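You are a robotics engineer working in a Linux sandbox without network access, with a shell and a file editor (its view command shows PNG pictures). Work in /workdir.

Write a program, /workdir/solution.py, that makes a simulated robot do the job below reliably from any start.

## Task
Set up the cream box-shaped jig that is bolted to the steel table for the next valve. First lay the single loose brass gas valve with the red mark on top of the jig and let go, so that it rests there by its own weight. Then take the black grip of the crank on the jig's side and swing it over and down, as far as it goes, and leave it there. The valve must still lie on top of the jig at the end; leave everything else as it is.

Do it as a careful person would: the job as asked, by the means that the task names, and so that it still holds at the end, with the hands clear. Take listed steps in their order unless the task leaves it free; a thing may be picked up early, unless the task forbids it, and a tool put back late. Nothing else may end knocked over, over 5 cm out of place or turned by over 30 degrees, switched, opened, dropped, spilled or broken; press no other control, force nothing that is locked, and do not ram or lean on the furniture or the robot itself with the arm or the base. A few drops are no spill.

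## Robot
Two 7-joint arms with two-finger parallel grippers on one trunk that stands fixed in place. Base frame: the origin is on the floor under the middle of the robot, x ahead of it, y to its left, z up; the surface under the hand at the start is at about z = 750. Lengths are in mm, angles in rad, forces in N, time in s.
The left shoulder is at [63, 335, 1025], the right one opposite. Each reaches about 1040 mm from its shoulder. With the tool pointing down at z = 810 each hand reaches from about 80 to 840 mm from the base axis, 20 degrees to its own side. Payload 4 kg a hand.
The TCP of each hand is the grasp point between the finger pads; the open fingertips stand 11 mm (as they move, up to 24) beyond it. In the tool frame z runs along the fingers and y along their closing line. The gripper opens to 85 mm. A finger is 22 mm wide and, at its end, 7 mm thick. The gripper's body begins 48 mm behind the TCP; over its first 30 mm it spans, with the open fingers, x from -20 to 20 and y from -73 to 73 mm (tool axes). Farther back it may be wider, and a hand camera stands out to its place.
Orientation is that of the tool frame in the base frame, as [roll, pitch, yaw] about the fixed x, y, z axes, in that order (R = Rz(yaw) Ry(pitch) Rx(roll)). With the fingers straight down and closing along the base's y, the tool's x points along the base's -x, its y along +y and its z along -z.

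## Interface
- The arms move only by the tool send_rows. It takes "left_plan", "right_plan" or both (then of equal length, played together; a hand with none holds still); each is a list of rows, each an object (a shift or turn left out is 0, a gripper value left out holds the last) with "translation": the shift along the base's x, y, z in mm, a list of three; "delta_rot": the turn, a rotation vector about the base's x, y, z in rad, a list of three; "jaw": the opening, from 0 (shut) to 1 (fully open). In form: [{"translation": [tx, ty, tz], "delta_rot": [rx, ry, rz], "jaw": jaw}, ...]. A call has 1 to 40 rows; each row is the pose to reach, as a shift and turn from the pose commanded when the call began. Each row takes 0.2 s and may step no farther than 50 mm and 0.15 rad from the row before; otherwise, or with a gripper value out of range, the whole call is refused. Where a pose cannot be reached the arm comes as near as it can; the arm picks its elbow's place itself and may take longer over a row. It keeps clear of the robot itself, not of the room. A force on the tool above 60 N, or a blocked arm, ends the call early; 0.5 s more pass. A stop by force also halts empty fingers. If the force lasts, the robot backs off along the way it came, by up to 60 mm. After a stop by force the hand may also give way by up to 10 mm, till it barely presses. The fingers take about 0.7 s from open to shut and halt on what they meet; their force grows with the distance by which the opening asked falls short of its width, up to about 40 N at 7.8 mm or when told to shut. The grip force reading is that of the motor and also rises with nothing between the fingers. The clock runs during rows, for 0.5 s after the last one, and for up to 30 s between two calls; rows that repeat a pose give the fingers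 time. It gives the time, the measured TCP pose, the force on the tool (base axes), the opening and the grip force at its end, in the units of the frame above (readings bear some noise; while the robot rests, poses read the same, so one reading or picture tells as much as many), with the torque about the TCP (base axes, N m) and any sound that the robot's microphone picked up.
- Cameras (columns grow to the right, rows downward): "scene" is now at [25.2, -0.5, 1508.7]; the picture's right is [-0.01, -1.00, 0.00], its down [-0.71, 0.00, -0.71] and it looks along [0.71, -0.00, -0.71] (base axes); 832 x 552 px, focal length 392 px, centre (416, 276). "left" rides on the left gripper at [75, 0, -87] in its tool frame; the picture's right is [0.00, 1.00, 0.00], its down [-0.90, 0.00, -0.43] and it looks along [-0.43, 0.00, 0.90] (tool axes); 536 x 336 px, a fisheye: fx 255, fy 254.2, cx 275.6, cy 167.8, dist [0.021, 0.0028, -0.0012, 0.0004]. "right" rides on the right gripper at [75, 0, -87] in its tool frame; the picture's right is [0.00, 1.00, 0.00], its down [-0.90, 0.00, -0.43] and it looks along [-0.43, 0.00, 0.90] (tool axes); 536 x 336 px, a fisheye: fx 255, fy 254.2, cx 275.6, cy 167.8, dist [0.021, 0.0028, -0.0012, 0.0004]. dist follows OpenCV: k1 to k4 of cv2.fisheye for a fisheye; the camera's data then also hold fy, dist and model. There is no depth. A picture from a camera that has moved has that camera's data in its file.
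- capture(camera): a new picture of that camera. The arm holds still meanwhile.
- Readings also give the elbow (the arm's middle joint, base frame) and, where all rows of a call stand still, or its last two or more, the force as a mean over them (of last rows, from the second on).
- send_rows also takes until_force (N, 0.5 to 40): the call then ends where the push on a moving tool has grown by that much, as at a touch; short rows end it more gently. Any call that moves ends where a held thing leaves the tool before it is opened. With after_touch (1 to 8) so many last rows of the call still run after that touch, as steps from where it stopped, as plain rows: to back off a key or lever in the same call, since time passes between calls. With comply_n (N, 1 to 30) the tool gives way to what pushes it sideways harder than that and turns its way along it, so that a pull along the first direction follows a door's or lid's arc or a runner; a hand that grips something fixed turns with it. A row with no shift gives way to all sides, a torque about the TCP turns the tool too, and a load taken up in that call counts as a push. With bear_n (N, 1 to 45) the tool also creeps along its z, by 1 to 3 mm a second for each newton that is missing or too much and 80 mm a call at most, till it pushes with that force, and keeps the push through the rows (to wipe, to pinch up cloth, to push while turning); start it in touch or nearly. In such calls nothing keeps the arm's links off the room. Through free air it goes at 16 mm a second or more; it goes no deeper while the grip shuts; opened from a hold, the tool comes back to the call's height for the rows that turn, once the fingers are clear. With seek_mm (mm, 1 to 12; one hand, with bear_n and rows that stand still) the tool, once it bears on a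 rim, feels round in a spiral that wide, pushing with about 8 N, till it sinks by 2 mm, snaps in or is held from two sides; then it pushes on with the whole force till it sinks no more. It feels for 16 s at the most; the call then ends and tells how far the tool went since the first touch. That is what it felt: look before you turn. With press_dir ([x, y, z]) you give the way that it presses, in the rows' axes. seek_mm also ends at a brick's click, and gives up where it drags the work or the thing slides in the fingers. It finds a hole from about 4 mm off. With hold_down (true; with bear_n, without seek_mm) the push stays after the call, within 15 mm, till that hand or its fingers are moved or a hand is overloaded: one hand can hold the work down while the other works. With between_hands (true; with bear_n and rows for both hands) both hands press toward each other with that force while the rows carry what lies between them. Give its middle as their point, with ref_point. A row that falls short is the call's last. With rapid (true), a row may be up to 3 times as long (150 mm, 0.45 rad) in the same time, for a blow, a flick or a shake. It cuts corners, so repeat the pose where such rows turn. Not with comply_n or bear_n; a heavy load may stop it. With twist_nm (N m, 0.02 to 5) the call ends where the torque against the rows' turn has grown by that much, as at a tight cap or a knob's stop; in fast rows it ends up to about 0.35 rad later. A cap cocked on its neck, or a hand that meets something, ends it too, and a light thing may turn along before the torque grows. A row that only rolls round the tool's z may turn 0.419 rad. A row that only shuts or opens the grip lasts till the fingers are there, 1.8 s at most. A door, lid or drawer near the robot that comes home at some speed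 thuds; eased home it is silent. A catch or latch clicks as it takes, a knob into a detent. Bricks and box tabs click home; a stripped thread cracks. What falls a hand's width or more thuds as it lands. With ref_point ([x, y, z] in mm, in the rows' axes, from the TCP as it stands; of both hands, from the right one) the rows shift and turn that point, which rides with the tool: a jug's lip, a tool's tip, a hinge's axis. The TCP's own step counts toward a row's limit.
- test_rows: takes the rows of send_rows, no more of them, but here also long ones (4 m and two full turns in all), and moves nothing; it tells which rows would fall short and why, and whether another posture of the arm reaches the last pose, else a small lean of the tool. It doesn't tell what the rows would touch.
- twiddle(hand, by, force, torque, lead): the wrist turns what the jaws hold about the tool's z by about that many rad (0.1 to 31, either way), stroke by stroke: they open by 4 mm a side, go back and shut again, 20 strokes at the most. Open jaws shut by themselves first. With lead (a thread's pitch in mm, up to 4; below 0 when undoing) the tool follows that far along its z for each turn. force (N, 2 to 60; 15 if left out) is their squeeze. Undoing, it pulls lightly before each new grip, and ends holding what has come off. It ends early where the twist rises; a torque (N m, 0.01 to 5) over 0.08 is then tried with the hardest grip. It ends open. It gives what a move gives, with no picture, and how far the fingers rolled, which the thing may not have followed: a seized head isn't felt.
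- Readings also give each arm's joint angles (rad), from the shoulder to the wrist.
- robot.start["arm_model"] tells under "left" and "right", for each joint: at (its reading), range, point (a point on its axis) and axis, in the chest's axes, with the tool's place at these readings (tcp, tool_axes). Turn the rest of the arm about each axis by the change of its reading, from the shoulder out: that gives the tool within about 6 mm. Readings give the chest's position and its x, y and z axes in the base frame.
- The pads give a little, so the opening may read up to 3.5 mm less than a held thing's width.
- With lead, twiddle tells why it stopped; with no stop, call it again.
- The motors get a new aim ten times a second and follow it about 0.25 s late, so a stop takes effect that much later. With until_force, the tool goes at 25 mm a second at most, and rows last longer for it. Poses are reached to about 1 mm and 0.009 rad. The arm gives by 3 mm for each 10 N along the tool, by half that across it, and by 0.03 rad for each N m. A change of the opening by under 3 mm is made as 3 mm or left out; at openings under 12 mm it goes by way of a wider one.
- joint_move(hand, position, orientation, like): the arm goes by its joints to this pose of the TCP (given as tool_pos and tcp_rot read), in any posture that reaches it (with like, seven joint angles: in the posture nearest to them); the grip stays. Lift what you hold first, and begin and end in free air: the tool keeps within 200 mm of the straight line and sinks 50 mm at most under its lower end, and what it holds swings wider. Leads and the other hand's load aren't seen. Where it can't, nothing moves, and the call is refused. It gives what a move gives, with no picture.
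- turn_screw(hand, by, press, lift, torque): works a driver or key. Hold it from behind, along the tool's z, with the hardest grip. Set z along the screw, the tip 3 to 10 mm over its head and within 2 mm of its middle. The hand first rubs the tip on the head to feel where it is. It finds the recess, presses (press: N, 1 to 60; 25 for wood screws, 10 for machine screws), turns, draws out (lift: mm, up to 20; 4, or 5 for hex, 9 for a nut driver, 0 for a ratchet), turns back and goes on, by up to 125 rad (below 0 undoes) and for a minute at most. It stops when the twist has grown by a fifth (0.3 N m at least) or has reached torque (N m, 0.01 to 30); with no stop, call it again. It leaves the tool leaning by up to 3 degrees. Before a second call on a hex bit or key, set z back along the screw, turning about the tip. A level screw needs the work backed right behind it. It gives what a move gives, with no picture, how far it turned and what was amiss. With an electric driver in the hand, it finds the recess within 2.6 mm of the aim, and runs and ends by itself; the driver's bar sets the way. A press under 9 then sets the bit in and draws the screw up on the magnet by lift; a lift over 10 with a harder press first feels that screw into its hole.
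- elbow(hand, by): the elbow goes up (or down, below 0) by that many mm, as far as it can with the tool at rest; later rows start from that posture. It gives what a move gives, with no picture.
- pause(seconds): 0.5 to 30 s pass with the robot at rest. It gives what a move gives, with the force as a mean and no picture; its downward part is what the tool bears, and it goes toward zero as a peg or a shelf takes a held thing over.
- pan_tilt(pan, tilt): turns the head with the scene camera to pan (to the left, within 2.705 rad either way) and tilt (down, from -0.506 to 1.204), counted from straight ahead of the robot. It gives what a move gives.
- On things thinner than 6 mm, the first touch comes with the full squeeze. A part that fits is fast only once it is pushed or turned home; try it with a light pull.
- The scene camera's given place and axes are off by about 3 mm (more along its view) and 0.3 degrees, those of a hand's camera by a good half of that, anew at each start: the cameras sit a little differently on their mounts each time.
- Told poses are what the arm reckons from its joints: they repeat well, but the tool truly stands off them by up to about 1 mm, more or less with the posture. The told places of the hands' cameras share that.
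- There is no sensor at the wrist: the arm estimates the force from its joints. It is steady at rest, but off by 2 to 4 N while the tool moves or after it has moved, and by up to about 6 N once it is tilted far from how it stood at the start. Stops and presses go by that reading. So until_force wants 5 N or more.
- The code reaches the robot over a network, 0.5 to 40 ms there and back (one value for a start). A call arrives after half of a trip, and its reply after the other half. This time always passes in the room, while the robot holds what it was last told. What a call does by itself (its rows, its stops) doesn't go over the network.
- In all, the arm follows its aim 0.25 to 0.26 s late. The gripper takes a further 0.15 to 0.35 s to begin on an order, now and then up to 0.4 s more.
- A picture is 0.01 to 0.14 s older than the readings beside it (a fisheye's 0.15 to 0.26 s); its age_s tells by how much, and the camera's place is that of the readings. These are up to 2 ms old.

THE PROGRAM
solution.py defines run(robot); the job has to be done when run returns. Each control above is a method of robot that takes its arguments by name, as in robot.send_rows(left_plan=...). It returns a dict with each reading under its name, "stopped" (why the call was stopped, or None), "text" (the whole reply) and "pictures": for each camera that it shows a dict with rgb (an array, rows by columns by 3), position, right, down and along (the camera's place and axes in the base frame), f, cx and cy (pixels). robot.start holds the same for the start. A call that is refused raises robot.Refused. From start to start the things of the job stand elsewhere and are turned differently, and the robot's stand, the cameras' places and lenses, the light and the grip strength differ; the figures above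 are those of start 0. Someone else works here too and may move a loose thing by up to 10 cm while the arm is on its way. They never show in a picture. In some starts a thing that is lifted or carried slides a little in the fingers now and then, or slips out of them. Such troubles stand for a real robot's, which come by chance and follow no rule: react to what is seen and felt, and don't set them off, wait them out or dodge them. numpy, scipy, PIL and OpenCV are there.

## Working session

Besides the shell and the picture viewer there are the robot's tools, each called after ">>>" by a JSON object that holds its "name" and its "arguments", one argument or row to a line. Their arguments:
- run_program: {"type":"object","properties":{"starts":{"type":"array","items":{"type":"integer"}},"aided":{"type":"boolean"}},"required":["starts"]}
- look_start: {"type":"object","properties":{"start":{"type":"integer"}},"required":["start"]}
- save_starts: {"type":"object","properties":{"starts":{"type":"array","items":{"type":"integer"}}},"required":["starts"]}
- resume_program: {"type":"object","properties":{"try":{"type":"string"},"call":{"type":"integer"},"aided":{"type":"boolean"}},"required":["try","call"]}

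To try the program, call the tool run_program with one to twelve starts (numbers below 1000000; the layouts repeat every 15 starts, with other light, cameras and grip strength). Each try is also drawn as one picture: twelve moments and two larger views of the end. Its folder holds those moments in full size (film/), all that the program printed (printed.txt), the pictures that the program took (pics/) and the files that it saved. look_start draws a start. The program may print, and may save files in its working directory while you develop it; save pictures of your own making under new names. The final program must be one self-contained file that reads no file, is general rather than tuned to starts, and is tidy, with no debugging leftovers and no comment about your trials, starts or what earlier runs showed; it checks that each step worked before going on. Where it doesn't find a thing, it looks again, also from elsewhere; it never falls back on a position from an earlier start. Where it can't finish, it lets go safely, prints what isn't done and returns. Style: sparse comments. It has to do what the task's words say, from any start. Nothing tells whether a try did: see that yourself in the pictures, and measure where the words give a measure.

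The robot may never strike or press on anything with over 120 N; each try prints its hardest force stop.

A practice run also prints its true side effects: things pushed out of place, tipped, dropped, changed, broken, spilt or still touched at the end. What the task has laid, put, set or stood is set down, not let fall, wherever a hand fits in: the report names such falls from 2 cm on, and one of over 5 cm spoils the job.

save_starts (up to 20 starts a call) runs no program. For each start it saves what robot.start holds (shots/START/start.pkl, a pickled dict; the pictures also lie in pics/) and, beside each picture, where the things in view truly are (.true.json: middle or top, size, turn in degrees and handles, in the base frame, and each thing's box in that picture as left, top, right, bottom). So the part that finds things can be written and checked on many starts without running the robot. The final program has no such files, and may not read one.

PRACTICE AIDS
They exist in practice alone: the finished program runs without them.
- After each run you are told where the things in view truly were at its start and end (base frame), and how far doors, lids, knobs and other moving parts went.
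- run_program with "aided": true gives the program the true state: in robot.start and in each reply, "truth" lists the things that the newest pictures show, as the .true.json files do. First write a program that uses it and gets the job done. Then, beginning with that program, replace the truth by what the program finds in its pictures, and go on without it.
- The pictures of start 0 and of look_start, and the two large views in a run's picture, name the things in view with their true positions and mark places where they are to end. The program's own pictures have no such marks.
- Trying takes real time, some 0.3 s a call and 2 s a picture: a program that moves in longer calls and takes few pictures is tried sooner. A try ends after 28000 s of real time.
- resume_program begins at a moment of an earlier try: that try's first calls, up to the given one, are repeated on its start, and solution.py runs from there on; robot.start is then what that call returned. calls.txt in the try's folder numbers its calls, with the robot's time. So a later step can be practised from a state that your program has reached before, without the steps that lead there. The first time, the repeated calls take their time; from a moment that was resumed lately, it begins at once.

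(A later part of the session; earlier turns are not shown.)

```bash
cd /workdir; cat src/d_job.py; cat src/z_dev.py
```

```text
class Job:
    def __init__(self, robot):
        self.robot, self.arm = robot, Arm(robot, "right")
        self.gains = {name: white_balance(picture) for name, picture in robot.start["pictures"].items()}
        self.jig = self.first_scene = self.taken_at = self.laid_at = None
        self.valve_laid = self.crank_swung = False

    def look(self, camera="right"):
        self.arm.rest()
        return View(self.robot.capture(camera=camera)["pictures"][camera], self.gains[camera])

    def route(self, goal, opening=None):
        arm = self.arm
        return arm.route(goal, self.jig, max(arm.read("gripper_width"), opening or 0), arm.holds())

    def travel(self, goal, opening=None):
        """Go round the jig to a pose; by way of the resting place if the direct way fails."""
        arm = self.arm
        way = self.route(goal, opening)
        if way is None or not arm.can_follow(way):
            self.stand_back()
            way = self.route(goal, opening)
        return way is not None and arm.move(*way, opening=opening, step=24 if arm.holds() else 36)

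    def stand_back(self):
        """Draw the working hand out of the head camera's view, into a plain posture."""
        arm = self.arm
        pose = arm.pose(arm.shoulder + [300, -290, 80], leaning(np.pi / 4, 0.0))
        for _ in range(2):
            rise = np.r_[arm.aim[:2], max(arm.aim[2], TOP + 100), arm.aim[3:]]
            if arm.move(*(self.jig and self.route(pose) or [rise, pose])):
                break
        twisted = np.abs(np.subtract(arm.read("joint angles"), AT_REST)).max() > 1.5
        if twisted and arm.aim[2] > TOP + 80:
            arm.change_posture(pose[:3], axes_of(pose), AT_REST)

    def survey(self):
        idle = Arm(self.robot, "left")
        idle.move(np.r_[idle.shoulder + [140, -135, 195], idle.aim[3:]])
        self.stand_back()
        for pan, tilt in ((0.0, 0.85), (0.35, 0.75), (-0.35, 0.75)):
            self.robot.pan_tilt(pan=pan, tilt=tilt)
            self.first_scene = self.look("scene")
            self.jig = find_jig(self.first_scene)
            if self.jig is not None:
                return
        raise Stuck("the jig was not found")

    def viewpoint(self, target):
        """A free pose from which the hand camera looks down on a point, or None."""
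        arm, best, best_cost = self.arm, None, np.inf
        for lean, aside, back, height in itertools.product(
                (0.5, 0.75, 0.25, 0.0), (0, 0.5, -0.5, 1.0), (20, 70, 120, 170), (140, 180)):
            direction = arm.bearing(target) + aside
            pose = arm.pose(target - back * heading(direction) + height * UP, leaning(direction, lean))
            cost = back / 50 + abs(aside) + 2 * abs(lean - 0.5) + height / 100
            cost += max(0, 420 - arm.stretch(pose)) / 60
            if cost < best_cost and arm.reaches(pose) and arm.clearance(pose, self.jig, FULL_OPENING) > 35:
                best, best_cost = pose, cost
        return best

    def find_valve(self, scene):
        """Look closely at red marks, then at things that have moved, then all over the table."""
        middle, half_size = np.array([640, -100, TABLE + VALVE_HEIGHT / 2]), (400, 560)
        places = red_marks(scene, middle, half_size, 1.5)[:3]
        places += new_things(scene, self.first_scene, middle, half_size)[:2]
        places += [middle + [x, y, 0] for x in (-170, 80) for y in (-300, -80, 140)]
        for near in places:
            if self.jig.hides(near, scene.position):
                found = self.inspect_top()
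            else:
                pose = self.viewpoint(near)
                found = pose is not None and self.travel(pose, FULL_OPENING) and see_valve(self.look(), near, 170)
            if found:
                return found
        return self.inspect_top()

    def take_valve(self, valve, yaw):
        """Close in on the valve, looking again on the way; the lean it is held with, or None."""
        arm, view = self.arm, None
        for _ in range(6):
            plan = plan_grasp(arm, self.jig, valve, yaw)
            if plan is None:
                return None
            grasp, lean, opening = plan
            ready = backed(grasp, 60)
            if view and arm.miss(ready) < READY_WITHIN:
                break
            view = self.travel(ready, opening) and self.look()
            found = view and (see_valve(view, valve, 140) or see_valve(view, valve, 8, 0.6))
            if not found:
                return None
            valve, yaw = found
        else:
            return None
        square = abs(axes_of(grasp)[:, 1] @ heading(yaw + np.pi / 2)) > 0.985
        if square and crowded(view, valve, yaw):
            opening, grasp = NARROW_OPENING, shifted(grasp, 5.5 * UP)
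        arm.move(backed(grasp, 45), opening=opening, step=8)
        if arm.move(grasp, step=5, until_force=12) or arm.miss(grasp) < 8:
            self.taken_at = arm.aim
            arm.set_opening(0)
        if arm.holds() and arm.move(shifted(arm.aim, 10 * UP), ready, step=10) and arm.holds():
            return lean
        if arm.holds():
            self.set_down(grasp)
        else:
            arm.set_opening(opening)
            arm.move(ready, step=12)
        return None

    def set_down(self, pose):
        """Lower the valve toward a pose till it touches, let go and draw back; False if it was lost."""
        arm = self.arm
        for _ in range(3):
            arm.play(between([arm.aim, shifted(pose, -8 * UP)], 2.5), until_force=8)
            if arm.aim[2] < pose[2] + 4 or not arm.holds():
                break
        held = arm.holds()
        arm.set_opening(VALVE_OPENING)
        arm.move(backed(arm.aim, 60), step=10)
        return held

    def lay_valve(self, lean):
        arm = self.arm
        laying, rank = laying_pose(arm, self.jig, lean)
        for _ in range(2):
            if arm.holds() and self.travel(shifted(laying, CARRY_HEIGHT * UP)) and arm.holds():
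                self.laid_at = self.jig.at([*SPOTS[rank], VALVE_HEIGHT / 2])
                return self.set_down(laying)
        self.put_back()
        return False

    def put_back(self):
        """Set a valve that is still in the fingers down where it was taken."""
        if self.taken_at is not None and self.arm.holds():
            if not self.travel(shifted(self.taken_at, CARRY_HEIGHT * UP)):
                self.taken_at = np.r_[self.arm.aim[:2], self.taken_at[2], self.arm.aim[3:]]
            self.set_down(self.taken_at)

    def inspect_top(self):
        """From above the plate: refine the jig's place, read the crank and look for the valve."""
        arm, jig = self.arm, self.jig
        pose = arm.pose(jig.at([-100, -75, 130]), leaning(jig.yaw, 0.7))
        if not (self.travel(pose, FULL_OPENING) or self.travel(pose, FULL_OPENING)):
            raise Stuck("the hand cannot get above the jig")
        view = self.look()
        self.jig = fit_jig(view, jig) or jig
        angle = find_crank(view, self.jig)
        self.jig.crank = jig.crank if angle is None else angle
        found = self.laid_at is not None and see_valve(view, self.laid_at, 20, 0.55)
        found = found or see_valve(view, jig.at([-40, 0, VALVE_HEIGHT / 2]), 160)
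        return found if found and self.jig.covers(found[0], 8) else None

    def bring_valve(self, scene):
        """A valve that has slipped is taken again, also from the jig's top if the hand can."""
        for attempt in range(10):
            found = self.find_valve(scene)
            if not found and attempt:
                raise Stuck("the valve was not found")
            if found and found[0][2] > TOP and (attempt > 6 or not plan_grasp(self.arm, self.jig, *found)):
                self.valve_laid = True
            elif found:
                lean = self.take_valve(*found)
                self.valve_laid = bool(lean and self.lay_valve(lean) and self.inspect_top())
            if self.valve_laid:
                self.taken_at = None
                return
            self.stand_back()
            scene = self.look("scene")
        raise Stuck("the valve could not be brought onto the jig")

    def grip_pose(self, angle, pitch):
        """The pads above and below the crank's grip, the camera on the side away from the jig."""
        jig = self.jig
        z = jig.ahead * np.cos(pitch) - UP * np.sin(pitch)
        axes = np.column_stack([-jig.left, np.cross(z, -jig.left), z])
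        return self.arm.pose(jig.grip(angle) - 3 * z, axes)

    def bend_wrist(self, upward):
        """Change posture beside the jig; bent upward, the wrist has room for the whole swing."""
        arm, jig = self.arm, self.jig
        free = jig.at([-190, -320, 150])
        postures = [(leaning(jig.yaw, 0.7), WRIST_DOWN), (axes_of(self.grip_pose(0, 0.3)), WRIST_UP)]
        (before, _), (after, joints) = postures if upward else postures[::-1]
        if not self.travel(arm.pose(free, before), CRANK_OPENING):
            raise Stuck("the hand cannot get beside the jig")
        arm.change_posture(free, after, joints)

    def stroke(self):
        """Turn the crank on, the hand turning with it: "free", "stop", or None if it was not gripped."""
        arm, jig = self.arm, self.jig
        turns = np.radians(np.arange(0, 41, 1.25))
        poses = np.array([self.grip_pose(jig.crank + t, 0.1 + t) for t in turns])
        poses = poses[:np.argmax(np.r_[arm.stretch(poses) > WRIST_RANGE[1] - 8, True])]
        if len(poses) < 4 or not arm.move(poses[0], opening=CRANK_OPENING, step=12, swing=0.06):
            return None
        arm.set_opening(0)
        outcome = None
        if arm.holds():
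            give = np.r_[(arm.measured() - poses[0])[:3], 0, 0, 0]
            outcome = "free" if arm.play(poses + give, until_force=20) else "stop"
            reached = arm.measured() - give
            jig.crank = jig.crank_angle_at(reached[:3] + 3 * axes_of(reached)[:, 2])
        arm.set_opening(CRANK_OPENING)
        return outcome

    def swing_to_stop(self):
        """Stroke by stroke, until a fresh grip gets the crank no farther."""
        for _ in range(9):
            before = self.jig.crank
            outcome = self.stroke()
            if outcome is None:
                return False
            if outcome == "stop" and self.jig.crank - before < np.radians(2.5):
                return True
        return False

    def swing_crank(self):
        arm = self.arm
        for _ in range(3):
            self.bend_wrist(upward=True)
            at_stop = False
            if self.travel(backed(self.grip_pose(self.jig.crank, 0.1), 90)):
                at_stop = self.swing_to_stop()
                arm.move(backed(arm.aim, 90), step=15)
            left_at = self.jig.crank
            self.bend_wrist(upward=False)
            self.valve_laid = bool(self.inspect_top())
            self.crank_swung = at_stop and self.jig.crank > max(left_at - np.radians(8), np.radians(60))
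            if self.crank_swung:
                return
        raise Stuck("the crank did not stay at its stop")

    def run(self):
        self.survey()
        self.bring_valve(self.first_scene)
        self.swing_crank()
        if not self.valve_laid:
            self.stand_back()
            self.bring_valve(self.look("scene"))

    def withdraw(self):
        """Leave nothing in the fingers and the hand clear of the work."""
        arm = self.arm
        self.put_back()
        if self.jig and arm.clearance(arm.aim, self.jig, arm.read("gripper_width")) < 5:
            arm.set_opening(CRANK_OPENING)
            arm.move(backed(arm.aim, 90), step=15)
        self.stand_back()


def run(robot):
    job = Job(robot)
    for step in (job.run, job.withdraw):
        try:
            step()
        except (Stuck, robot.Refused) as trouble:
            print(f"Stopped: {trouble}")
    if not job.valve_laid:
        print("Not done: the valve does not lie on top of the jig.")
    if not job.crank_swung:
        print("Not done: the crank is not swung down to its stop.")


# ---- development tracing
import json as _json
_cnt=[0]; _log=[]
def _fmt(x):
    if isinstance(x,Jig): return f'Jig({x.origin[0]:.1f},{x.origin[1]:.1f},{np.degrees(x.yaw):.2f},c{np.degrees(x.crank):.1f})'
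    if isinstance(x,np.ndarray): return np.array2string(x,precision=2,suppress_small=True,max_line_width=200)
    if isinstance(x,(tuple,list)): return '('+', '.join(_fmt(y) for y in x)+')'
    if isinstance(x,float): return f'{x:.3f}'
    return str(x)[:40]
def _trace(owner,name):
    f=owner[name] if isinstance(owner,dict) else getattr(owner,name)
    def g(*a,**k):
        r=f(*a,**k); print('  >',name,_fmt(r)); return r
    if isinstance(owner,dict): owner[name]=g
    else: setattr(owner,name,g)
for _n in DEV_FUNCS: _trace(globals(),_n)
for _n in DEV_METHODS: _trace(Job,_n)
class _Spy:
    def __init__(s,r): s._r=r; s.start=r.start; s.Refused=r.Refused
    def __getattr__(s,n):
        def f(**k):
            r=getattr(s._r,n)(**k); _cnt[0]+=1
            T={t['name']:t for t in r.get('truth',[])}
            v=T.get('red-dot gas valve'); c=T.get('assembly jig crank')
            tr=(f" V{v['centre']} {v.get('yaw')} t{v.get('tilt')}" if v else '')+(f" C{c['now']}" if c else '')
            if n=='capture':
                import pickle; pickle.dump(dict(pic=r['pictures'][k['camera']],cam=k['camera'],truth=T),open(f'cap{_cnt[0]:03d}.pkl','wb'))
                print(_cnt[0],'capture',k['camera'],tr)
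            elif n=='test_rows':
                if 'every row' not in r['text']: print('test',r['text'][:300])
            elif n in('send_rows','joint_move'):
                h='left' if 'left_plan' in k else 'right'
                extra=[l[:110] for l in r['text'].split('\n') if not l.startswith(('left','right_','right joints','time_s','chest','head'))]
                print(_cnt[0],r['time_s'],n[:5],len(k.get(h+'_plan',[])),r[h+'_tool_pos'],'F',r[h+'_force'],'w',r[h+'_gripper_width'],r[h+'_finger_force'],'q',np.round(r[h+'_joint angles'],1).tolist(),tr,*extra)
            return r
        return f
_run=run
def run(robot): _run(_Spy(robot))
_run2=run
def run(robot):
    import sys,io
    out=sys.stdout; sys.stdout=open('log.txt','w')
    try: _run2(robot)
    finally:
        sys.stdout.close(); sys.stdout=out
        L=open('log.txt').read().split('\n')
        print('\n'.join(l[:150] for l in L if l.startswith(('Not','Stopped','test')) or 'False' in l and 'crowded' not in l or 'crowded True' in l or '> ' in l and 'None' in l and not any(w in l for w in('swing_crank','bring_valve'))))
```

```bash
cd /workdir; ls runs; cut -c1-260 runs/014_start56/log.txt | head -150
```

```text
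002_start0
003_start0
004_start0
005_start0
006_start2
007_start0
007_start1
007_start10
007_start11
007_start12
007_start3
007_start4
007_start5
007_start6
007_start7
007_start8
007_start9
008_start12
008_start3
008_start5
009_start12
010_start12
011_start12
011_start13
011_start14
011_start5
011_start9
012_start0
012_start1
012_start13
012_start6
013_start10
013_start13
014_start32
014_start34
014_start38
014_start39
014_start41
014_start47
014_start49
014_start53
014_start54
014_start56
014_start62
014_start64
1 2.1 send_ 7 [202.5, 199.8, 1219.4] F [1.2, -0.1, 0.2] w 85.1 0.0 q [0.5, -0.3, -0.1, 1.5, -0.0, 1.9, 2.5]  V[393.0, -337.0, 763.0] -21.0 t0 C-0.0
2 7.2 send_ 23 [357.8, -625.3, 1104.8] F [-1.0, -1.4, -0.7] w 85.1 0.2 q [-1.1, 0.3, -0.5, 1.4, 0.1, 1.5, 1.4]  V[393.0, -337.0, 763.0] -21.0 t0 C-0.0
5 capture scene  V[393.0, -337.0, 763.0] -21.0 t0 C-0.0
  > fit_jig Jig(703.0,73.0,19.58,c0.0)
  > find_jig Jig(703.0,73.0,19.58,c0.0)
7 12.5 send_ 11 [371.1, -324.6, 902.6] F [0.6, -1.7, -1.0] w 85.1 0.1 q [-0.5, 0.3, -0.6, 2.1, 0.2, 0.8, -0.2]  V[393.0, -337.0, 763.0] -21.0 t0 C-0.0
  > travel True
9 capture right  V[393.0, -337.0, 763.0] -21.0 t0 C-0.0
  > see_valve ([ 393.36 -338.28  763.  ], -0.368)
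  > find_valve ([ 393.36 -338.28  763.  ], -0.368)
  > plan_grasp ([ 401.18 -341.29  777.53    0.19    0.49   -0.37], 0.524, 44.000)
11 20.4 send_ 30 [429.6, -352.0, 829.5] F [-0.9, 0.3, 2.3] w 44.1 0.1 q [-0.7, 1.1, -1.2, 1.5, 0.7, 1.5, 2.2]  V[404.0, -407.0, 763.0] -19.0 t0 C-0.0
  > travel True
13 capture right  V[404.0, -407.0, 763.0] -19.0 t0 C-0.0
  > see_valve ([ 405.48 -414.29  763.  ], -0.435)
  > plan_grasp ([ 402.03 -412.68  777.19   -0.11   -0.24   -3.58], 0.262, 44.000)
test right hand would fall short: row 14 (row 14: joint 6, 7 at its end (1 is at the shoulder); short by 2.0 mm and 1.449 rad; another posture of the arm reaches the last pose)
15 26.9 send_ 23 [357.3, -625.4, 1105.0] F [0.5, -1.6, 0.8] w 44.1 0.0 q [-1.4, 0.4, -0.9, 1.3, 0.3, 1.6, 1.3]  V[404.0, -407.0, 763.0] -19.0 t0 C-0.0
16 30.2 send_ 14 [387.2, -405.9, 834.8] F [-1.1, -2.6, -0.1] w 44.1 0.1 q [-0.2, 0.3, -0.0, 2.4, 0.5, 0.2, -0.8]  V[404.0, -407.0, 763.0] -19.0 t0 C-0.0
  > travel True
18 capture right  V[404.0, -407.0, 763.0] -19.0 t0 C-0.0
  > see_valve ([ 404.22 -407.84  763.  ], -0.337)
  > plan_grasp ([ 400.63 -406.58  777.19   -0.09   -0.25   -3.48], 0.262, 44.000)
  > crowded False
19 32.5 send_ 2 [390.0, -402.2, 820.4] F [1.2, -1.0, 1.3] w 44.1 0.0 q [-0.2, 0.4, -0.0, 2.4, 0.6, 0.1, -0.7]  V[404.0, -407.0, 763.0] -19.0 t0 C-0.0
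20 35.0 send_ 10 [400.2, -406.5, 776.9] F [0.7, -1.6, -0.7] w 44.1 0.0 q [-0.1, 0.5, 0.2, 2.4, 0.6, -0.1, -0.7]  V[404.0, -407.0, 763.0] -19.0 t0 C-0.0
21 36.8 send_ 1 [400.0, -406.4, 777.0] F [0.8, -1.6, -0.6] w 23.9 31.2 q [-0.1, 0.5, 0.2, 2.4, 0.6, -0.1, -0.7]  V[404.0, -408.0, 763.0] -19.0 t0 C-0.0
23 40.0 send_ 8 [385.9, -402.3, 835.2] F [-0.2, -3.0, -2.4] w 23.9 30.7 q [-0.3, 0.3, -0.1, 2.4, 0.5, 0.2, -0.7]  V[390.0, -403.0, 822.0] -19.0 t0 C-0.0
  > take_valve 0.262
25 47.5 send_ 35 [667.1, 59.6, 1024.8] F [-0.5, -2.4, -1.2] w 17.3 1.8 q [0.4, 1.0, -0.6, 0.6, 0.6, 1.5, -0.2]  V[671.0, 67.0, 972.0] 28.0 t15 C-0.0
  > travel True
  > lay_valve False
26 47.9 send_ 26 [666.0, 57.2, 1024.1] F [1.1, -2.0, 0.1] w 0.0 25.0 q [0.4, 0.9, -0.6, 0.6, 0.6, 1.4, -0.2]  V[671.0, 85.0, 968.0] 21.0 t0 C-0.0 stopped in row 1 (right hand): the held thing left the tool; the commanded pose is now the measured one
27 53.6 send_ 26 [357.8, -625.6, 1104.5] F [0.4, -1.1, -0.1] w 0.0 24.6 q [-1.3, 0.3, -0.8, 1.4, 0.3, 1.5, 1.3]  V[671.0, 85.0, 968.0] 21.0 t0 C-0.0
29 capture scene  V[671.0, 85.0, 968.0] 21.0 t0 C-0.0
31 60.0 send_ 19 [635.2, -33.4, 1086.2] F [-0.9, -3.3, -0.5] w 84.7 0.0 q [0.1, 0.4, -0.6, 1.5, 0.7, 0.7, -0.7]  V[671.0, 85.0, 968.0] 21.0 t0 C-0.0
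  > travel True
34 capture right  V[671.0, 85.0, 968.0] 21.0 t0 C-0.0
  > fit_jig Jig(699.6,62.2,19.93,c0.0)
  > find_crank -0.013
  > see_valve ([672.85  90.8  968.  ], 0.345)
  > inspect_top ([672.85  90.8  968.  ], 0.345)
  > find_valve ([672.85  90.8  968.  ], 0.345)
  > plan_grasp ([664.96  87.96 982.53   0.18  -0.49  -2.8 ], 0.524, 44.000)
  > plan_grasp ([664.96  87.96 982.53   0.18  -0.49  -2.8 ], 0.524, 44.000)
36 64.7 send_ 4 [637.4, 77.5, 1035.6] F [0.8, -3.7, -0.6] w 44.1 0.2 q [0.4, 0.7, -0.6, 1.1, 0.7, 1.0, -0.7]  V[671.0, 85.0, 968.0] 21.0 t0 C-0.0
  > travel True
38 capture right  V[671.0, 85.0, 968.0] 21.0 t0 C-0.0
  > see_valve ([673.32  86.49 968.  ], 0.365)
  > plan_grasp ([665.48  83.5  982.53   0.19  -0.49  -2.78], 0.524, 44.000)
  > crowded False
39 67.6 send_ 2 [645.2, 75.1, 1021.6] F [-1.5, -2.4, -0.7] w 44.1 0.1 q [0.4, 0.7, -0.6, 1.1, 0.7, 1.0, -0.7]  V[671.0, 85.0, 968.0] 21.0 t0 C-0.0
40 70.2 send_ 10 [665.2, 83.8, 982.8] F [0.1, -3.7, -0.4] w 44.1 0.1 q [0.4, 0.8, -0.6, 1.1, 0.7, 0.9, -0.7]  V[671.0, 85.0, 968.0] 21.0 t0 C-0.0
41 71.5 send_ 1 [665.4, 83.8, 982.8] F [0.3, -3.9, -0.5] w 23.9 30.9 q [0.4, 0.8, -0.6, 1.1, 0.7, 0.9, -0.7]  V[671.0, 86.0, 968.0] 21.0 t0 C-0.0
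43 74.8 send_ 8 [637.3, 72.4, 1034.5] F [-1.7, -4.2, -0.8] w 0.0 24.3 q [0.4, 0.7, -0.6, 1.1, 0.7, 1.0, -0.7]  V[649.0, 78.0, 968.0] 34.0 t0 C-0.0 stopped in row 8 (right hand): the held thing left the tool; the commanded pose is now the measured one
44 76.1 send_ 1 [637.2, 72.4, 1034.4] F [-1.4, -4.0, -0.8] w 44.1 0.0 q [0.4, 0.7, -0.6, 1.1, 0.7, 1.0, -0.7]  V[649.0, 79.0, 968.0] 34.0 t0 C-0.0
46 77.9 send_ 1 [637.3, 72.4, 1034.4] F [-1.6, -4.1, -0.8] w 44.1 0.0 q [0.4, 0.7, -0.6, 1.1, 0.7, 1.0, -0.7]  V[649.0, 79.0, 968.0] 34.0 t0 C-0.0
  > take_valve None
47 83.6 send_ 26 [357.2, -625.1, 1104.7] F [1.3, -1.3, 1.4] w 44.1 0.1 q [-1.3, 0.3, -0.8, 1.4, 0.2, 1.5, 1.3]  V[649.0, 79.0, 968.0] 34.0 t0 C-0.0
49 capture scene  V[649.0, 79.0, 968.0] 34.0 t0 C-0.0
51 89.0 send_ 18 [629.9, -40.9, 1084.9] F [1.0, -3.8, 0.5] w 85.1 0.0 q [0.1, 0.4, -0.6, 1.5, 0.7, 0.7, -0.6]  V[649.0, 79.0, 968.0] 34.0 t0 C-0.0
  > travel True
53 capture right  V[649.0, 79.0, 968.0] 34.0 t0 C-0.0
  > fit_jig Jig(699.2,62.1,19.99,c-0.8)
  > find_crank -0.013
  > see_valve ([652.87  87.84 968.  ], -2.589)
  > inspect_top ([652.87  87.84 968.  ], -2.589)
  > find_valve ([652.87  87.84 968.  ], -2.589)
  > plan_grasp ([645.73  83.43 982.53   0.27  -0.45  -2.59], 0.524, 44.000)
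  > plan_grasp ([645.73  83.43 982.53   0.27  -0.45  -2.59], 0.524, 44.000)
55 92.4 send_ 4 [621.4, 66.9, 1034.8] F [-0.4, -1.9, -2.0] w 44.5 0.1 q [0.3, 0.7, -0.7, 1.2, 0.6, 0.9, -0.5]  V[649.0, 79.0, 968.0] 34.0 t0 C-0.0
  > travel True
57 capture right  V[649.0, 79.0, 968.0] 34.0 t0 C-0.0
  > see_valve ([650.46  80.91 968.  ], 0.591)
  > plan_grasp ([643.49  76.23 982.53   0.29  -0.43  -2.55], 0.524, 44.000)
  > crowded False
58 95.3 send_ 2 [625.5, 63.5, 1021.7] F [-0.2, -1.0, -0.1] w 44.5 0.1 q [0.2, 0.7, -0.7, 1.2, 0.6, 0.9, -0.4]  V[649.0, 79.0, 968.0] 34.0 t0 C-0.0
59 97.8 send_ 10 [643.5, 76.4, 982.1] F [0.0, -3.9, -0.7] w 44.5 0.0 q [0.3, 0.8, -0.7, 1.2, 0.7, 0.8, -0.4]  V[649.0, 79.0, 968.0] 34.0 t0 C-0.0
60 99.5 send_ 1 [643.5, 76.3, 982.4] F [0.3, -4.1, -0.4] w 23.9 31.4 q [0.3, 0.8, -0.7, 1.2, 0.7, 0.8, -0.4]  V[648.0, 80.0, 968.0] 34.0 t0 C-0.0
62 102.6 send_ 8 [618.8, 58.8, 1034.7] F [-1.0, -3.7, -1.1] w 0.0 24.7 q [0.2, 0.7, -0.7, 1.3, 0.6, 0.9, -0.4]  V[613.0, 72.0, 968.0] 23.0 t0 C-0.0 stopped in row 8 (right hand): the held thing left the tool; the commanded pose is now the measured one
63 103.9 send_ 1 [618.9, 58.8, 1034.2] F [-0.8, -4.1, -1.4] w 44.1 0.1 q [0.2, 0.7, -0.7, 1.3, 0.6, 0.9, -0.4]  V[613.0, 72.0, 968.0] 23.0 t0 C-0.0
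65 105.7 send_ 1 [618.7, 59.9, 1034.3] F [-0.6, -4.2, -1.8] w 44.1 0.0 q [0.2, 0.7, -0.7, 1.2, 0.6, 0.9, -0.4]  V[613.0, 72.0, 968.0] 23.0 t0 C-0.0
  > take_valve None
66 111.2 send_ 25 [357.4, -624.7, 1104.5] F [-0.2, -1.3, 0.8] w 44.1 0.0 q [-1.4, 0.4, -0.9, 1.4, 0.3, 1.6, 1.3]  V[613.0, 72.0, 968.0] 23.0 t0 C-0.0
68 capture scene  V[613.0, 72.0, 968.0] 23.0 t0 C-0.0
70 117.3 send_ 18 [631.9, -44.1, 1085.2] F [-0.5, -2.2, 0.2] w 84.7 0.1 q [0.1, 0.4, -0.7, 1.5, 0.7, 0.7, -0.7]  V[613.0, 72.0, 968.0] 23.0 t0 C-0.0
  > travel True
72 capture right  V[613.0, 72.0, 968.0] 23.0 t0 C-0.0
  > fit_jig Jig(699.4,62.0,20.05,c-0.8)
  > find_crank -0.013
  > see_valve ([605.41  58.19 968.  ], -1.272)
  > inspect_top ([605.41  58.19 968.  ], -1.272)
  > find_valve ([605.41  58.19 968.  ], -1.272)
  > plan_grasp ([607.88  50.17 982.53   0.5    0.15  -1.27], 0.524, 44.000)
  > plan_grasp ([607.88  50.17 982.53   0.5    0.15  -1.27], 0.524, 44.000)
74 124.3 send_ 22 [617.4, 21.0, 1034.4] F [-1.8, -2.8, 0.7] w 44.5 0.1 q [0.1, 1.1, -1.2, 0.7, 0.5, 1.6, 1.1]  V[613.0, 72.0, 968.0] 23.0 t0 C-0.0
  > travel True
76 capture right  V[613.0, 72.0, 968.0] 23.0 t0 C-0.0
  > see_valve ([614.73  74.21 968.  ], 0.413)
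  > plan_grasp ([607.04  70.84 982.53   0.21  -0.48  -2.73], 0.524, 44.000)
78 130.2 send_ 20 [580.1, 58.6, 1035.4] F [-0.9, -4.2, -1.6] w 44.5 0.1 q [0.3, 0.6, -0.6, 1.4, 0.7, 0.9, -0.7]  V[613.0, 72.0, 968.0] 23.0 t0 C-0.0
  > travel True
80 capture right  V[613.0, 72.0, 968.0] 23.0 t0 C-0.0
  > see_valve ([614.8   74.77 968.  ], 0.419)
  > plan_grasp ([607.13  71.35 982.53   0.21  -0.48  -2.72], 0.524, 44.000)
  > crowded False
81 132.4 send_ 2 [586.9, 62.4, 1022.0] F [-0.7, -3.7, -0.6] w 44.5 0.0 q [0.3, 0.6, -0.6, 1.4, 0.7, 0.9, -0.7]  V[613.0, 72.0, 968.0] 23.0 t0 C-0.0
82 134.9 send_ 10 [607.2, 71.7, 982.3] F [-1.0, -3.5, -1.2] w 44.5 0.1 q [0.4, 0.7, -0.6, 1.3, 0.8, 0.8, -0.8]  V[613.0, 72.0, 968.0] 23.0 t0 C-0.0
83 136.1 send_ 1 [607.2, 71.4, 982.6] F [-0.9, -4.2, -1.7] w 23.9 31.1 q [0.4, 0.7, -0.6, 1.3, 0.8, 0.8, -0.8]  V[612.0, 74.0, 968.0] 24.0 t0 C-0.0
85 139.4 send_ 8 [579.9, 58.7, 1034.0] F [1.1, -2.8, -1.8] w 23.9 31.0 q [0.3, 0.6, -0.7, 1.4, 0.7, 0.9, -0.7]  V[585.0, 61.0, 1020.0] 24.0 t0 C-0.0
  > take_valve 0.524
87 140.7 send_ 4 [659.9, 44.6, 1024.0] F [-0.3, -2.7, -1.7] w 23.9 31.0 q [0.2, 0.7, -0.7, 1.2, 0.7, 0.9, -0.4]  V[664.0, 48.0, 1009.0] 32.0 t0 C-0.0
  > travel True
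88 145.8 send_ 21 [659.4, 45.9, 982.5] F [-1.6, -3.9, -0.9] w 23.9 31.2 q [0.2, 0.8, -0.7, 1.3, 0.7, 0.8, -0.4]  V[664.0, 49.0, 968.0] 32.0 t0 C-0.0 stopped in row 21 (right hand): the force on the tool changed by as much as was asked; the commanded pose now 
89 147.1 send_ 1 [659.4, 44.8, 982.5] F [-1.3, -3.3, -2.4] w 44.1 0.2 q [0.2, 0.8, -0.7, 1.2, 0.7, 0.8, -0.4]  V[664.0, 48.0, 968.0] 32.0 t0 C-0.0
91 150.1 send_ 7 [633.7, 28.6, 1034.2] F [-0.3, -3.9, -2.1] w 44.1 0.1 q [0.2, 0.7, -0.8, 1.3, 0.6, 0.9, -0.4]  V[664.0, 48.0, 968.0] 32.0 t0 C-0.0
  > set_down True
  > lay_valve True
93 151.9 send_ 4 [631.2, -43.8, 1085.2] F [0.2, -3.5, -0.3] w 84.7 0.1 q [0.1, 0.4, -0.7, 1.5, 0.7, 0.7, -0.6]  V[664.0, 48.0, 968.0] 32.0 t0 C-0.0
  > travel True
95 capture right  V[664.0, 48.0, 968.0] 32.0 t0 C-0.0
  > fit_jig Jig(699.5,61.9,19.85,c-0.8)
  > find_crank -0.013
  > see_valve ([666.36  53.41 968.  ], 0.596)
  > inspect_top ([666.36  53.41 968.  ], 0.596)
  > bring_valve None
97 155.4 send_ 8 [629.5, -303.7, 1105.6] F [-1.2, -3.4, -1.7] w 64.0 0.1 q [-0.9, 0.4, -1.1, 1.6, 0.3, 0.6, 0.1]  V[664.0, 48.0, 968.0] 32.0 t0 C-0.0
  > travel True
98 159.1 joint 0 [629.4, -304.0, 1105.3] F [-0.3, -4.5, -0.5] w 64.0 0.0 q [-1.2, 0.7, -1.4, 2.2, -0.0, -0.4, -0.9]  V[664.0, 48.0, 968.0] 32.0 t0 C-0.0
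101 161.9 send_ 6 [647.3, -141.2, 997.6] F [0.4, -4.3, 1.2] w 64.0 0.1 q [-0.4, 1.1, -1.0, 2.3, -0.0, -1.3, -0.7]  V[664.0, 48.0, 968.0] 32.0 t0 C-0.0
  > travel True
102 164.0 send_ 8 [731.3, -111.5, 989.3] F [-1.1, -6.6, -1.5] w 64.0 0.1 q [-0.3, 1.1, -1.0, 2.0, -0.0, -1.1, -0.7]  V[664.0, 48.0, 968.0] 32.0 t0 C-0.0
103 165.6 send_ 1 [731.5, -111.7, 990.4] F [-0.9, -5.8, 1.6] w 21.7 31.4 q [-0.3, 1.1, -1.0, 2.0, -0.0, -1.1, -0.7]  V[664.0, 48.0, 968.0] 32.0 t0 C-0.0
105 173.9 send_ 33 [833.6, -74.5, 1016.4] F [-3.7, -4.9, 1.7] w 21.3 31.4 q [-0.0, 0.9, -0.8, 1.0, -2.2, -0.7, 1.1]  V[664.0, 48.0, 968.0] 32.0 t0 C38.9
106 175.6 send_ 1 [833.6, -74.3, 1016.1] F [0.5, -3.0, -0.6] w 64.0 0.0 q [-0.0, 0.9, -0.8, 1.0, -2.2, -0.7, 1.1]  V[664.0, 48.0, 968.0] 32.0 t0 C38.9
  > stroke free
108 179.9 send_ 12 [833.3, -74.7, 1014.7] F [-0.9, -6.7, 1.1] w 64.0 0.1 q [0.7, 1.0, 0.7, 1.7, -3.0, 0.9, 0.9]  V[664.0, 48.0, 968.0] 32.0 t0 C38.9
109 181.6 send_ 1 [833.1, -75.5, 1012.5] F [-1.4, -5.8, 0.5] w 21.3 30.9 q [0.7, 1.0, 0.7, 1.7, -3.0, 0.9, 0.9]  V[664.0, 48.0, 968.0] 32.0 t0 C38.9
111 189.4 send_ 31 [922.3, -43.3, 969.4] F [-3.1, -4.6, 2.4] w 21.3 30.6 q [0.1, 1.2, -0.8, 0.6, -2.2, -0.7, 1.3]  V[664.0, 48.0, 968.0] 32.0 t0 C76.1
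112 191.2 send_ 1 [923.2, -43.2, 967.7] F [0.2, -4.6, -1.8] w 63.6 0.1 q [0.1, 1.2, -0.8, 0.6, -2.2, -0.7, 1.3]  V[664.0, 48.0, 968.0] 32.0 t0 C76.2
  > stroke free
114 195.4 send_ 11 [920.8, -43.1, 967.7] F [-1.1, -5.3, 1.3] w 63.6 0.0 q [0.7, 1.2, 0.8, 1.3, -3.0, 0.7, 0.7]  V[664.0, 48.0, 968.0] 32.0 t0 C76.2
115 197.5 send_ 1 [920.5, -43.3, 966.1] F [-0.9, -5.4, -1.3] w 21.7 31.3 q [0.7, 1.2, 0.8, 1.3, -3.0, 0.7, 0.7]  V[664.0, 48.0, 968.0] 32.0 t0 C76.2
117 204.2 send_ 26 [956.6, -30.3, 912.6] F [-4.5, -5.0, -1.3] w 21.3 30.8 q [0.1, 1.3, -0.7, 0.7, -1.9, -0.4, 1.0]  V[664.0, 48.0, 968.0] 32.0 t0 C99.7 stopped in row 25 (right hand): the force on the tool changed by as much as was asked; the commanded pose no
118 206.7 send_ 1 [956.2, -31.0, 910.2] F [0.1, -4.3, -0.2] w 64.0 0.1 q [0.1, 1.3, -0.8, 0.7, -1.9, -0.4, 1.0]  V[664.0, 48.0, 968.0] 32.0 t0 C99.7
  > stroke stop
120 211.7 send_ 9 [956.8, -30.1, 908.6] F [-0.3, -6.4, 1.2] w 64.0 0.0 q [-0.1, 1.7, -1.4, 1.0, 0.1, -0.5, -0.2]  V[664.0, 48.0, 968.0] 32.0 t0 C99.7
122 213.7 send_ 1 [955.2, -30.2, 911.8] F [-0.9, -7.5, 0.1] w 64.0 0.2 q [-0.1, 1.6, -1.4, 1.0, 0.1, -0.6, -0.2]  V[664.0, 48.0, 968.0] 32.0 t0 C99.7
123 215.0 send_ 1 [954.6, -30.6, 910.6] F [-2.3, -5.7, 0.0] w 21.3 31.3 q [-0.1, 1.6, -1.4, 1.0, 0.1, -0.6, -0.2]  V[664.0, 48.0, 968.0] 32.0 t0 C99.7
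125 218.1 send_ 26 [955.8, -30.0, 910.0] F [-3.9, -5.6, 0.4] w 21.3 31.4 q [-0.1, 1.6, -1.3, 1.0, -0.1, -0.5, -0.1]  V[664.0, 48.0, 968.0] 32.0 t0 C100.0 stopped in row 7 (right hand): the force on the tool changed by as much as was asked; the commanded pose n
```

```bash
cd /workdir; for s in 53 64; do echo == $s; grep -n -B12 -A6 -E "take_valve None|travel False" runs/014_start$s/log.txt | cut -c1-250 | head -45; done; cat runs/014_start56/printed.txt | tail -20; ls runs/014_start56
```

```text
== 53
12-11 21.3 send_ 21 [780.7, -222.5, 831.5] F [0.0, -0.7, 3.3] w 44.0 0.0 q [-0.2, 1.3, -0.8, 0.5, 0.3, 1.4, 1.7]  V[785.0, -186.0, 763.0] 99.0 t0 C-0.0
13-  > travel True
14-13 capture right  V[785.0, -186.0, 763.0] 99.0 t0 C-0.0
15-  > see_valve ([ 783.77 -181.37  763.  ], 1.718)
16-  > plan_grasp ([ 782.87 -191.4   779.79    0.54   -0.05   -1.39], 0.524, 44.000)
17-  > crowded False
18-14 23.5 send_ 2 [780.7, -214.8, 818.8] F [-0.1, -1.7, 4.0] w 44.0 0.0 q [-0.2, 1.4, -0.8, 0.5, 0.3, 1.3, 1.7]  V[785.0, -186.0, 763.0] 99.0 t0 C-0.0
19-15 25.8 send_ 9 [782.2, -192.2, 780.0] F [-0.5, -2.4, 2.6] w 44.0 0.0 q [-0.2, 1.4, -0.8, 0.5, 0.3, 1.3, 1.7]  V[785.0, -186.0, 763.0] 99.0 t0 C-0.0
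20-16 27.4 send_ 1 [783.0, -191.7, 780.1] F [-0.4, -2.2, 2.3] w 24.0 28.9 q [-0.2, 1.4, -0.8, 0.5, 0.3, 1.3, 1.7]  V[784.0, -187.0, 765.0] 99.0 t7 C-0.0
21-18 29.9 send_ 8 [781.0, -212.2, 816.4] F [-0.6, -1.4, 1.6] w 0.0 21.1 q [-0.2, 1.4, -0.8, 0.5, 0.2, 1.3, 1.7]  V[785.0, -190.0, 763.0] 98.0 t0 C-0.0 stopped in row 6 (right hand): the held thing left the tool; the commanded pose is now the measure
22-19 32.0 send_ 1 [781.0, -211.4, 815.6] F [-0.9, -1.5, 1.8] w 43.5 0.1 q [-0.2, 1.4, -0.8, 0.5, 0.2, 1.3, 1.7]  V[785.0, -190.0, 763.0] 98.0 t0 C-0.0
23-21 33.9 send_ 2 [779.9, -221.4, 830.9] F [-0.4, -1.9, 2.3] w 43.5 0.1 q [-0.2, 1.3, -0.8, 0.5, 0.2, 1.4, 1.7]  V[785.0, -190.0, 763.0] 98.0 t0 C-0.0
24:  > take_valve None
25-22 38.9 send_ 22 [356.6, -624.6, 1104.7] F [0.9, -1.9, -1.3] w 43.5 0.1 q [-1.2, 0.3, -0.6, 1.4, 0.2, 1.5, 1.4]  V[785.0, -190.0, 763.0] 98.0 t0 C-0.0
26-24 capture scene  V[785.0, -190.0, 763.0] 98.0 t0 C-0.0
27-26 44.3 send_ 17 [715.2, -204.9, 902.0] F [-1.0, -1.7, -0.8] w 85.3 0.1 q [0.0, 0.7, -0.3, 1.5, 0.4, 0.5, -0.3]  V[785.0, -190.0, 763.0] 98.0 t0 C-0.0
28-  > travel True
29-28 capture right  V[785.0, -190.0, 763.0] 98.0 t0 C-0.0
30-  > see_valve ([ 783.68 -186.6   763.  ], 1.709)
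== 64
11-  > plan_grasp ([ 742.43 -124.09  780.64   -0.08   -0.64   -3.62], 0.611, 44.000)
12-11 21.3 send_ 22 [706.2, -120.2, 828.9] F [-0.1, 0.8, -1.2] w 44.5 0.1 q [1.0, 1.0, 0.9, 1.6, -1.1, 0.4, -0.1]  V[752.0, -125.0, 763.0] -24.0 t0 C-0.0
13-  > travel True
14-13 capture right  V[752.0, -125.0, 763.0] -24.0 t0 C-0.0
15-  > see_valve ([ 756.73 -126.91  763.  ], -0.409)
16-  > plan_grasp ([ 743.65 -125.32  780.64   -0.08   -0.64   -3.62], 0.611, 44.000)
17-14 23.4 send_ 2 [716.8, -122.2, 816.6] F [-0.2, 0.1, 0.3] w 44.5 0.1 q [0.9, 1.0, 0.9, 1.6, -1.1, 0.4, -0.1]  V[752.0, -125.0, 763.0] -24.0 t0 C-0.0
18-15 26.7 send_ 10 [743.4, -125.4, 781.2] F [-0.7, -0.4, 0.4] w 44.5 0.0 q [0.9, 1.1, 0.8, 1.5, -1.1, 0.3, -0.1]  V[752.0, -125.0, 763.0] -24.0 t0 C-0.0
19-16 28.6 send_ 1 [743.2, -125.0, 781.8] F [-1.4, -0.6, 2.8] w 24.0 33.4 q [0.9, 1.1, 0.8, 1.5, -1.1, 0.3, -0.1]  V[753.0, -125.0, 765.0] -24.0 t12 C-0.0
20-18 31.7 send_ 8 [707.0, -120.9, 828.5] F [-0.8, 1.3, -1.7] w 24.0 33.3 q [1.0, 1.0, 0.9, 1.6, -1.1, 0.4, -0.1]  V[717.0, -121.0, 812.0] -24.0 t12 C-0.0
21-  > take_valve 0.611
22-20 33.0 send_ 26 [605.8, -186.3, 828.2] F [-0.6, 0.2, -0.2] w 0.0 27.1 q [0.6, 0.7, 0.3, 2.0, -1.0, -0.2, 0.1]  V[637.0, -132.0, 768.0] -54.0 t12 C-0.0 stopped in row 3 (right hand): the held thing left the tool; the commanded pose is now the meas
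23:  > travel False
24-  > lay_valve False
25-21 37.5 send_ 20 [362.8, -624.9, 1105.6] F [0.1, -1.8, -0.7] w 0.0 27.6 q [-0.2, 0.3, 0.9, 1.4, -0.3, 1.6, 1.8]  V[637.0, -132.0, 768.0] -54.0 t12 C-0.0
26-23 capture scene  V[637.0, -132.0, 768.0] -54.0 t12 C-0.0
27-25 42.6 send_ 17 [628.3, -145.3, 902.9] F [-1.2, 1.5, -1.3] w 84.8 0.0 q [0.5, 0.6, 0.5, 1.7, -1.0, 0.7, 1.4]  V[637.0, -132.0, 768.0] -54.0 t12 C-0.0
28-  > travel True
29-27 capture right  V[637.0, -132.0, 768.0] -54.0 t12 C-0.0
test right hand would fall short: row 14 (row 14: joint 6, 7 at its end (1 is at the shoulder); short by 2.0 mm and 1.449 rad; another posture of the 
  > lay_valve False
  > take_valve None
  > take_valve None
calls.txt
cap005.pkl
cap009.pkl
cap013.pkl
cap018.pkl
cap029.pkl
cap034.pkl
cap038.pkl
cap049.pkl
cap053.pkl
cap057.pkl
cap068.pkl
cap072.pkl
cap076.pkl
cap080.pkl
cap095.pkl
cap136.pkl
film
film.png
log.txt
pics
printed.txt
solution.py
```

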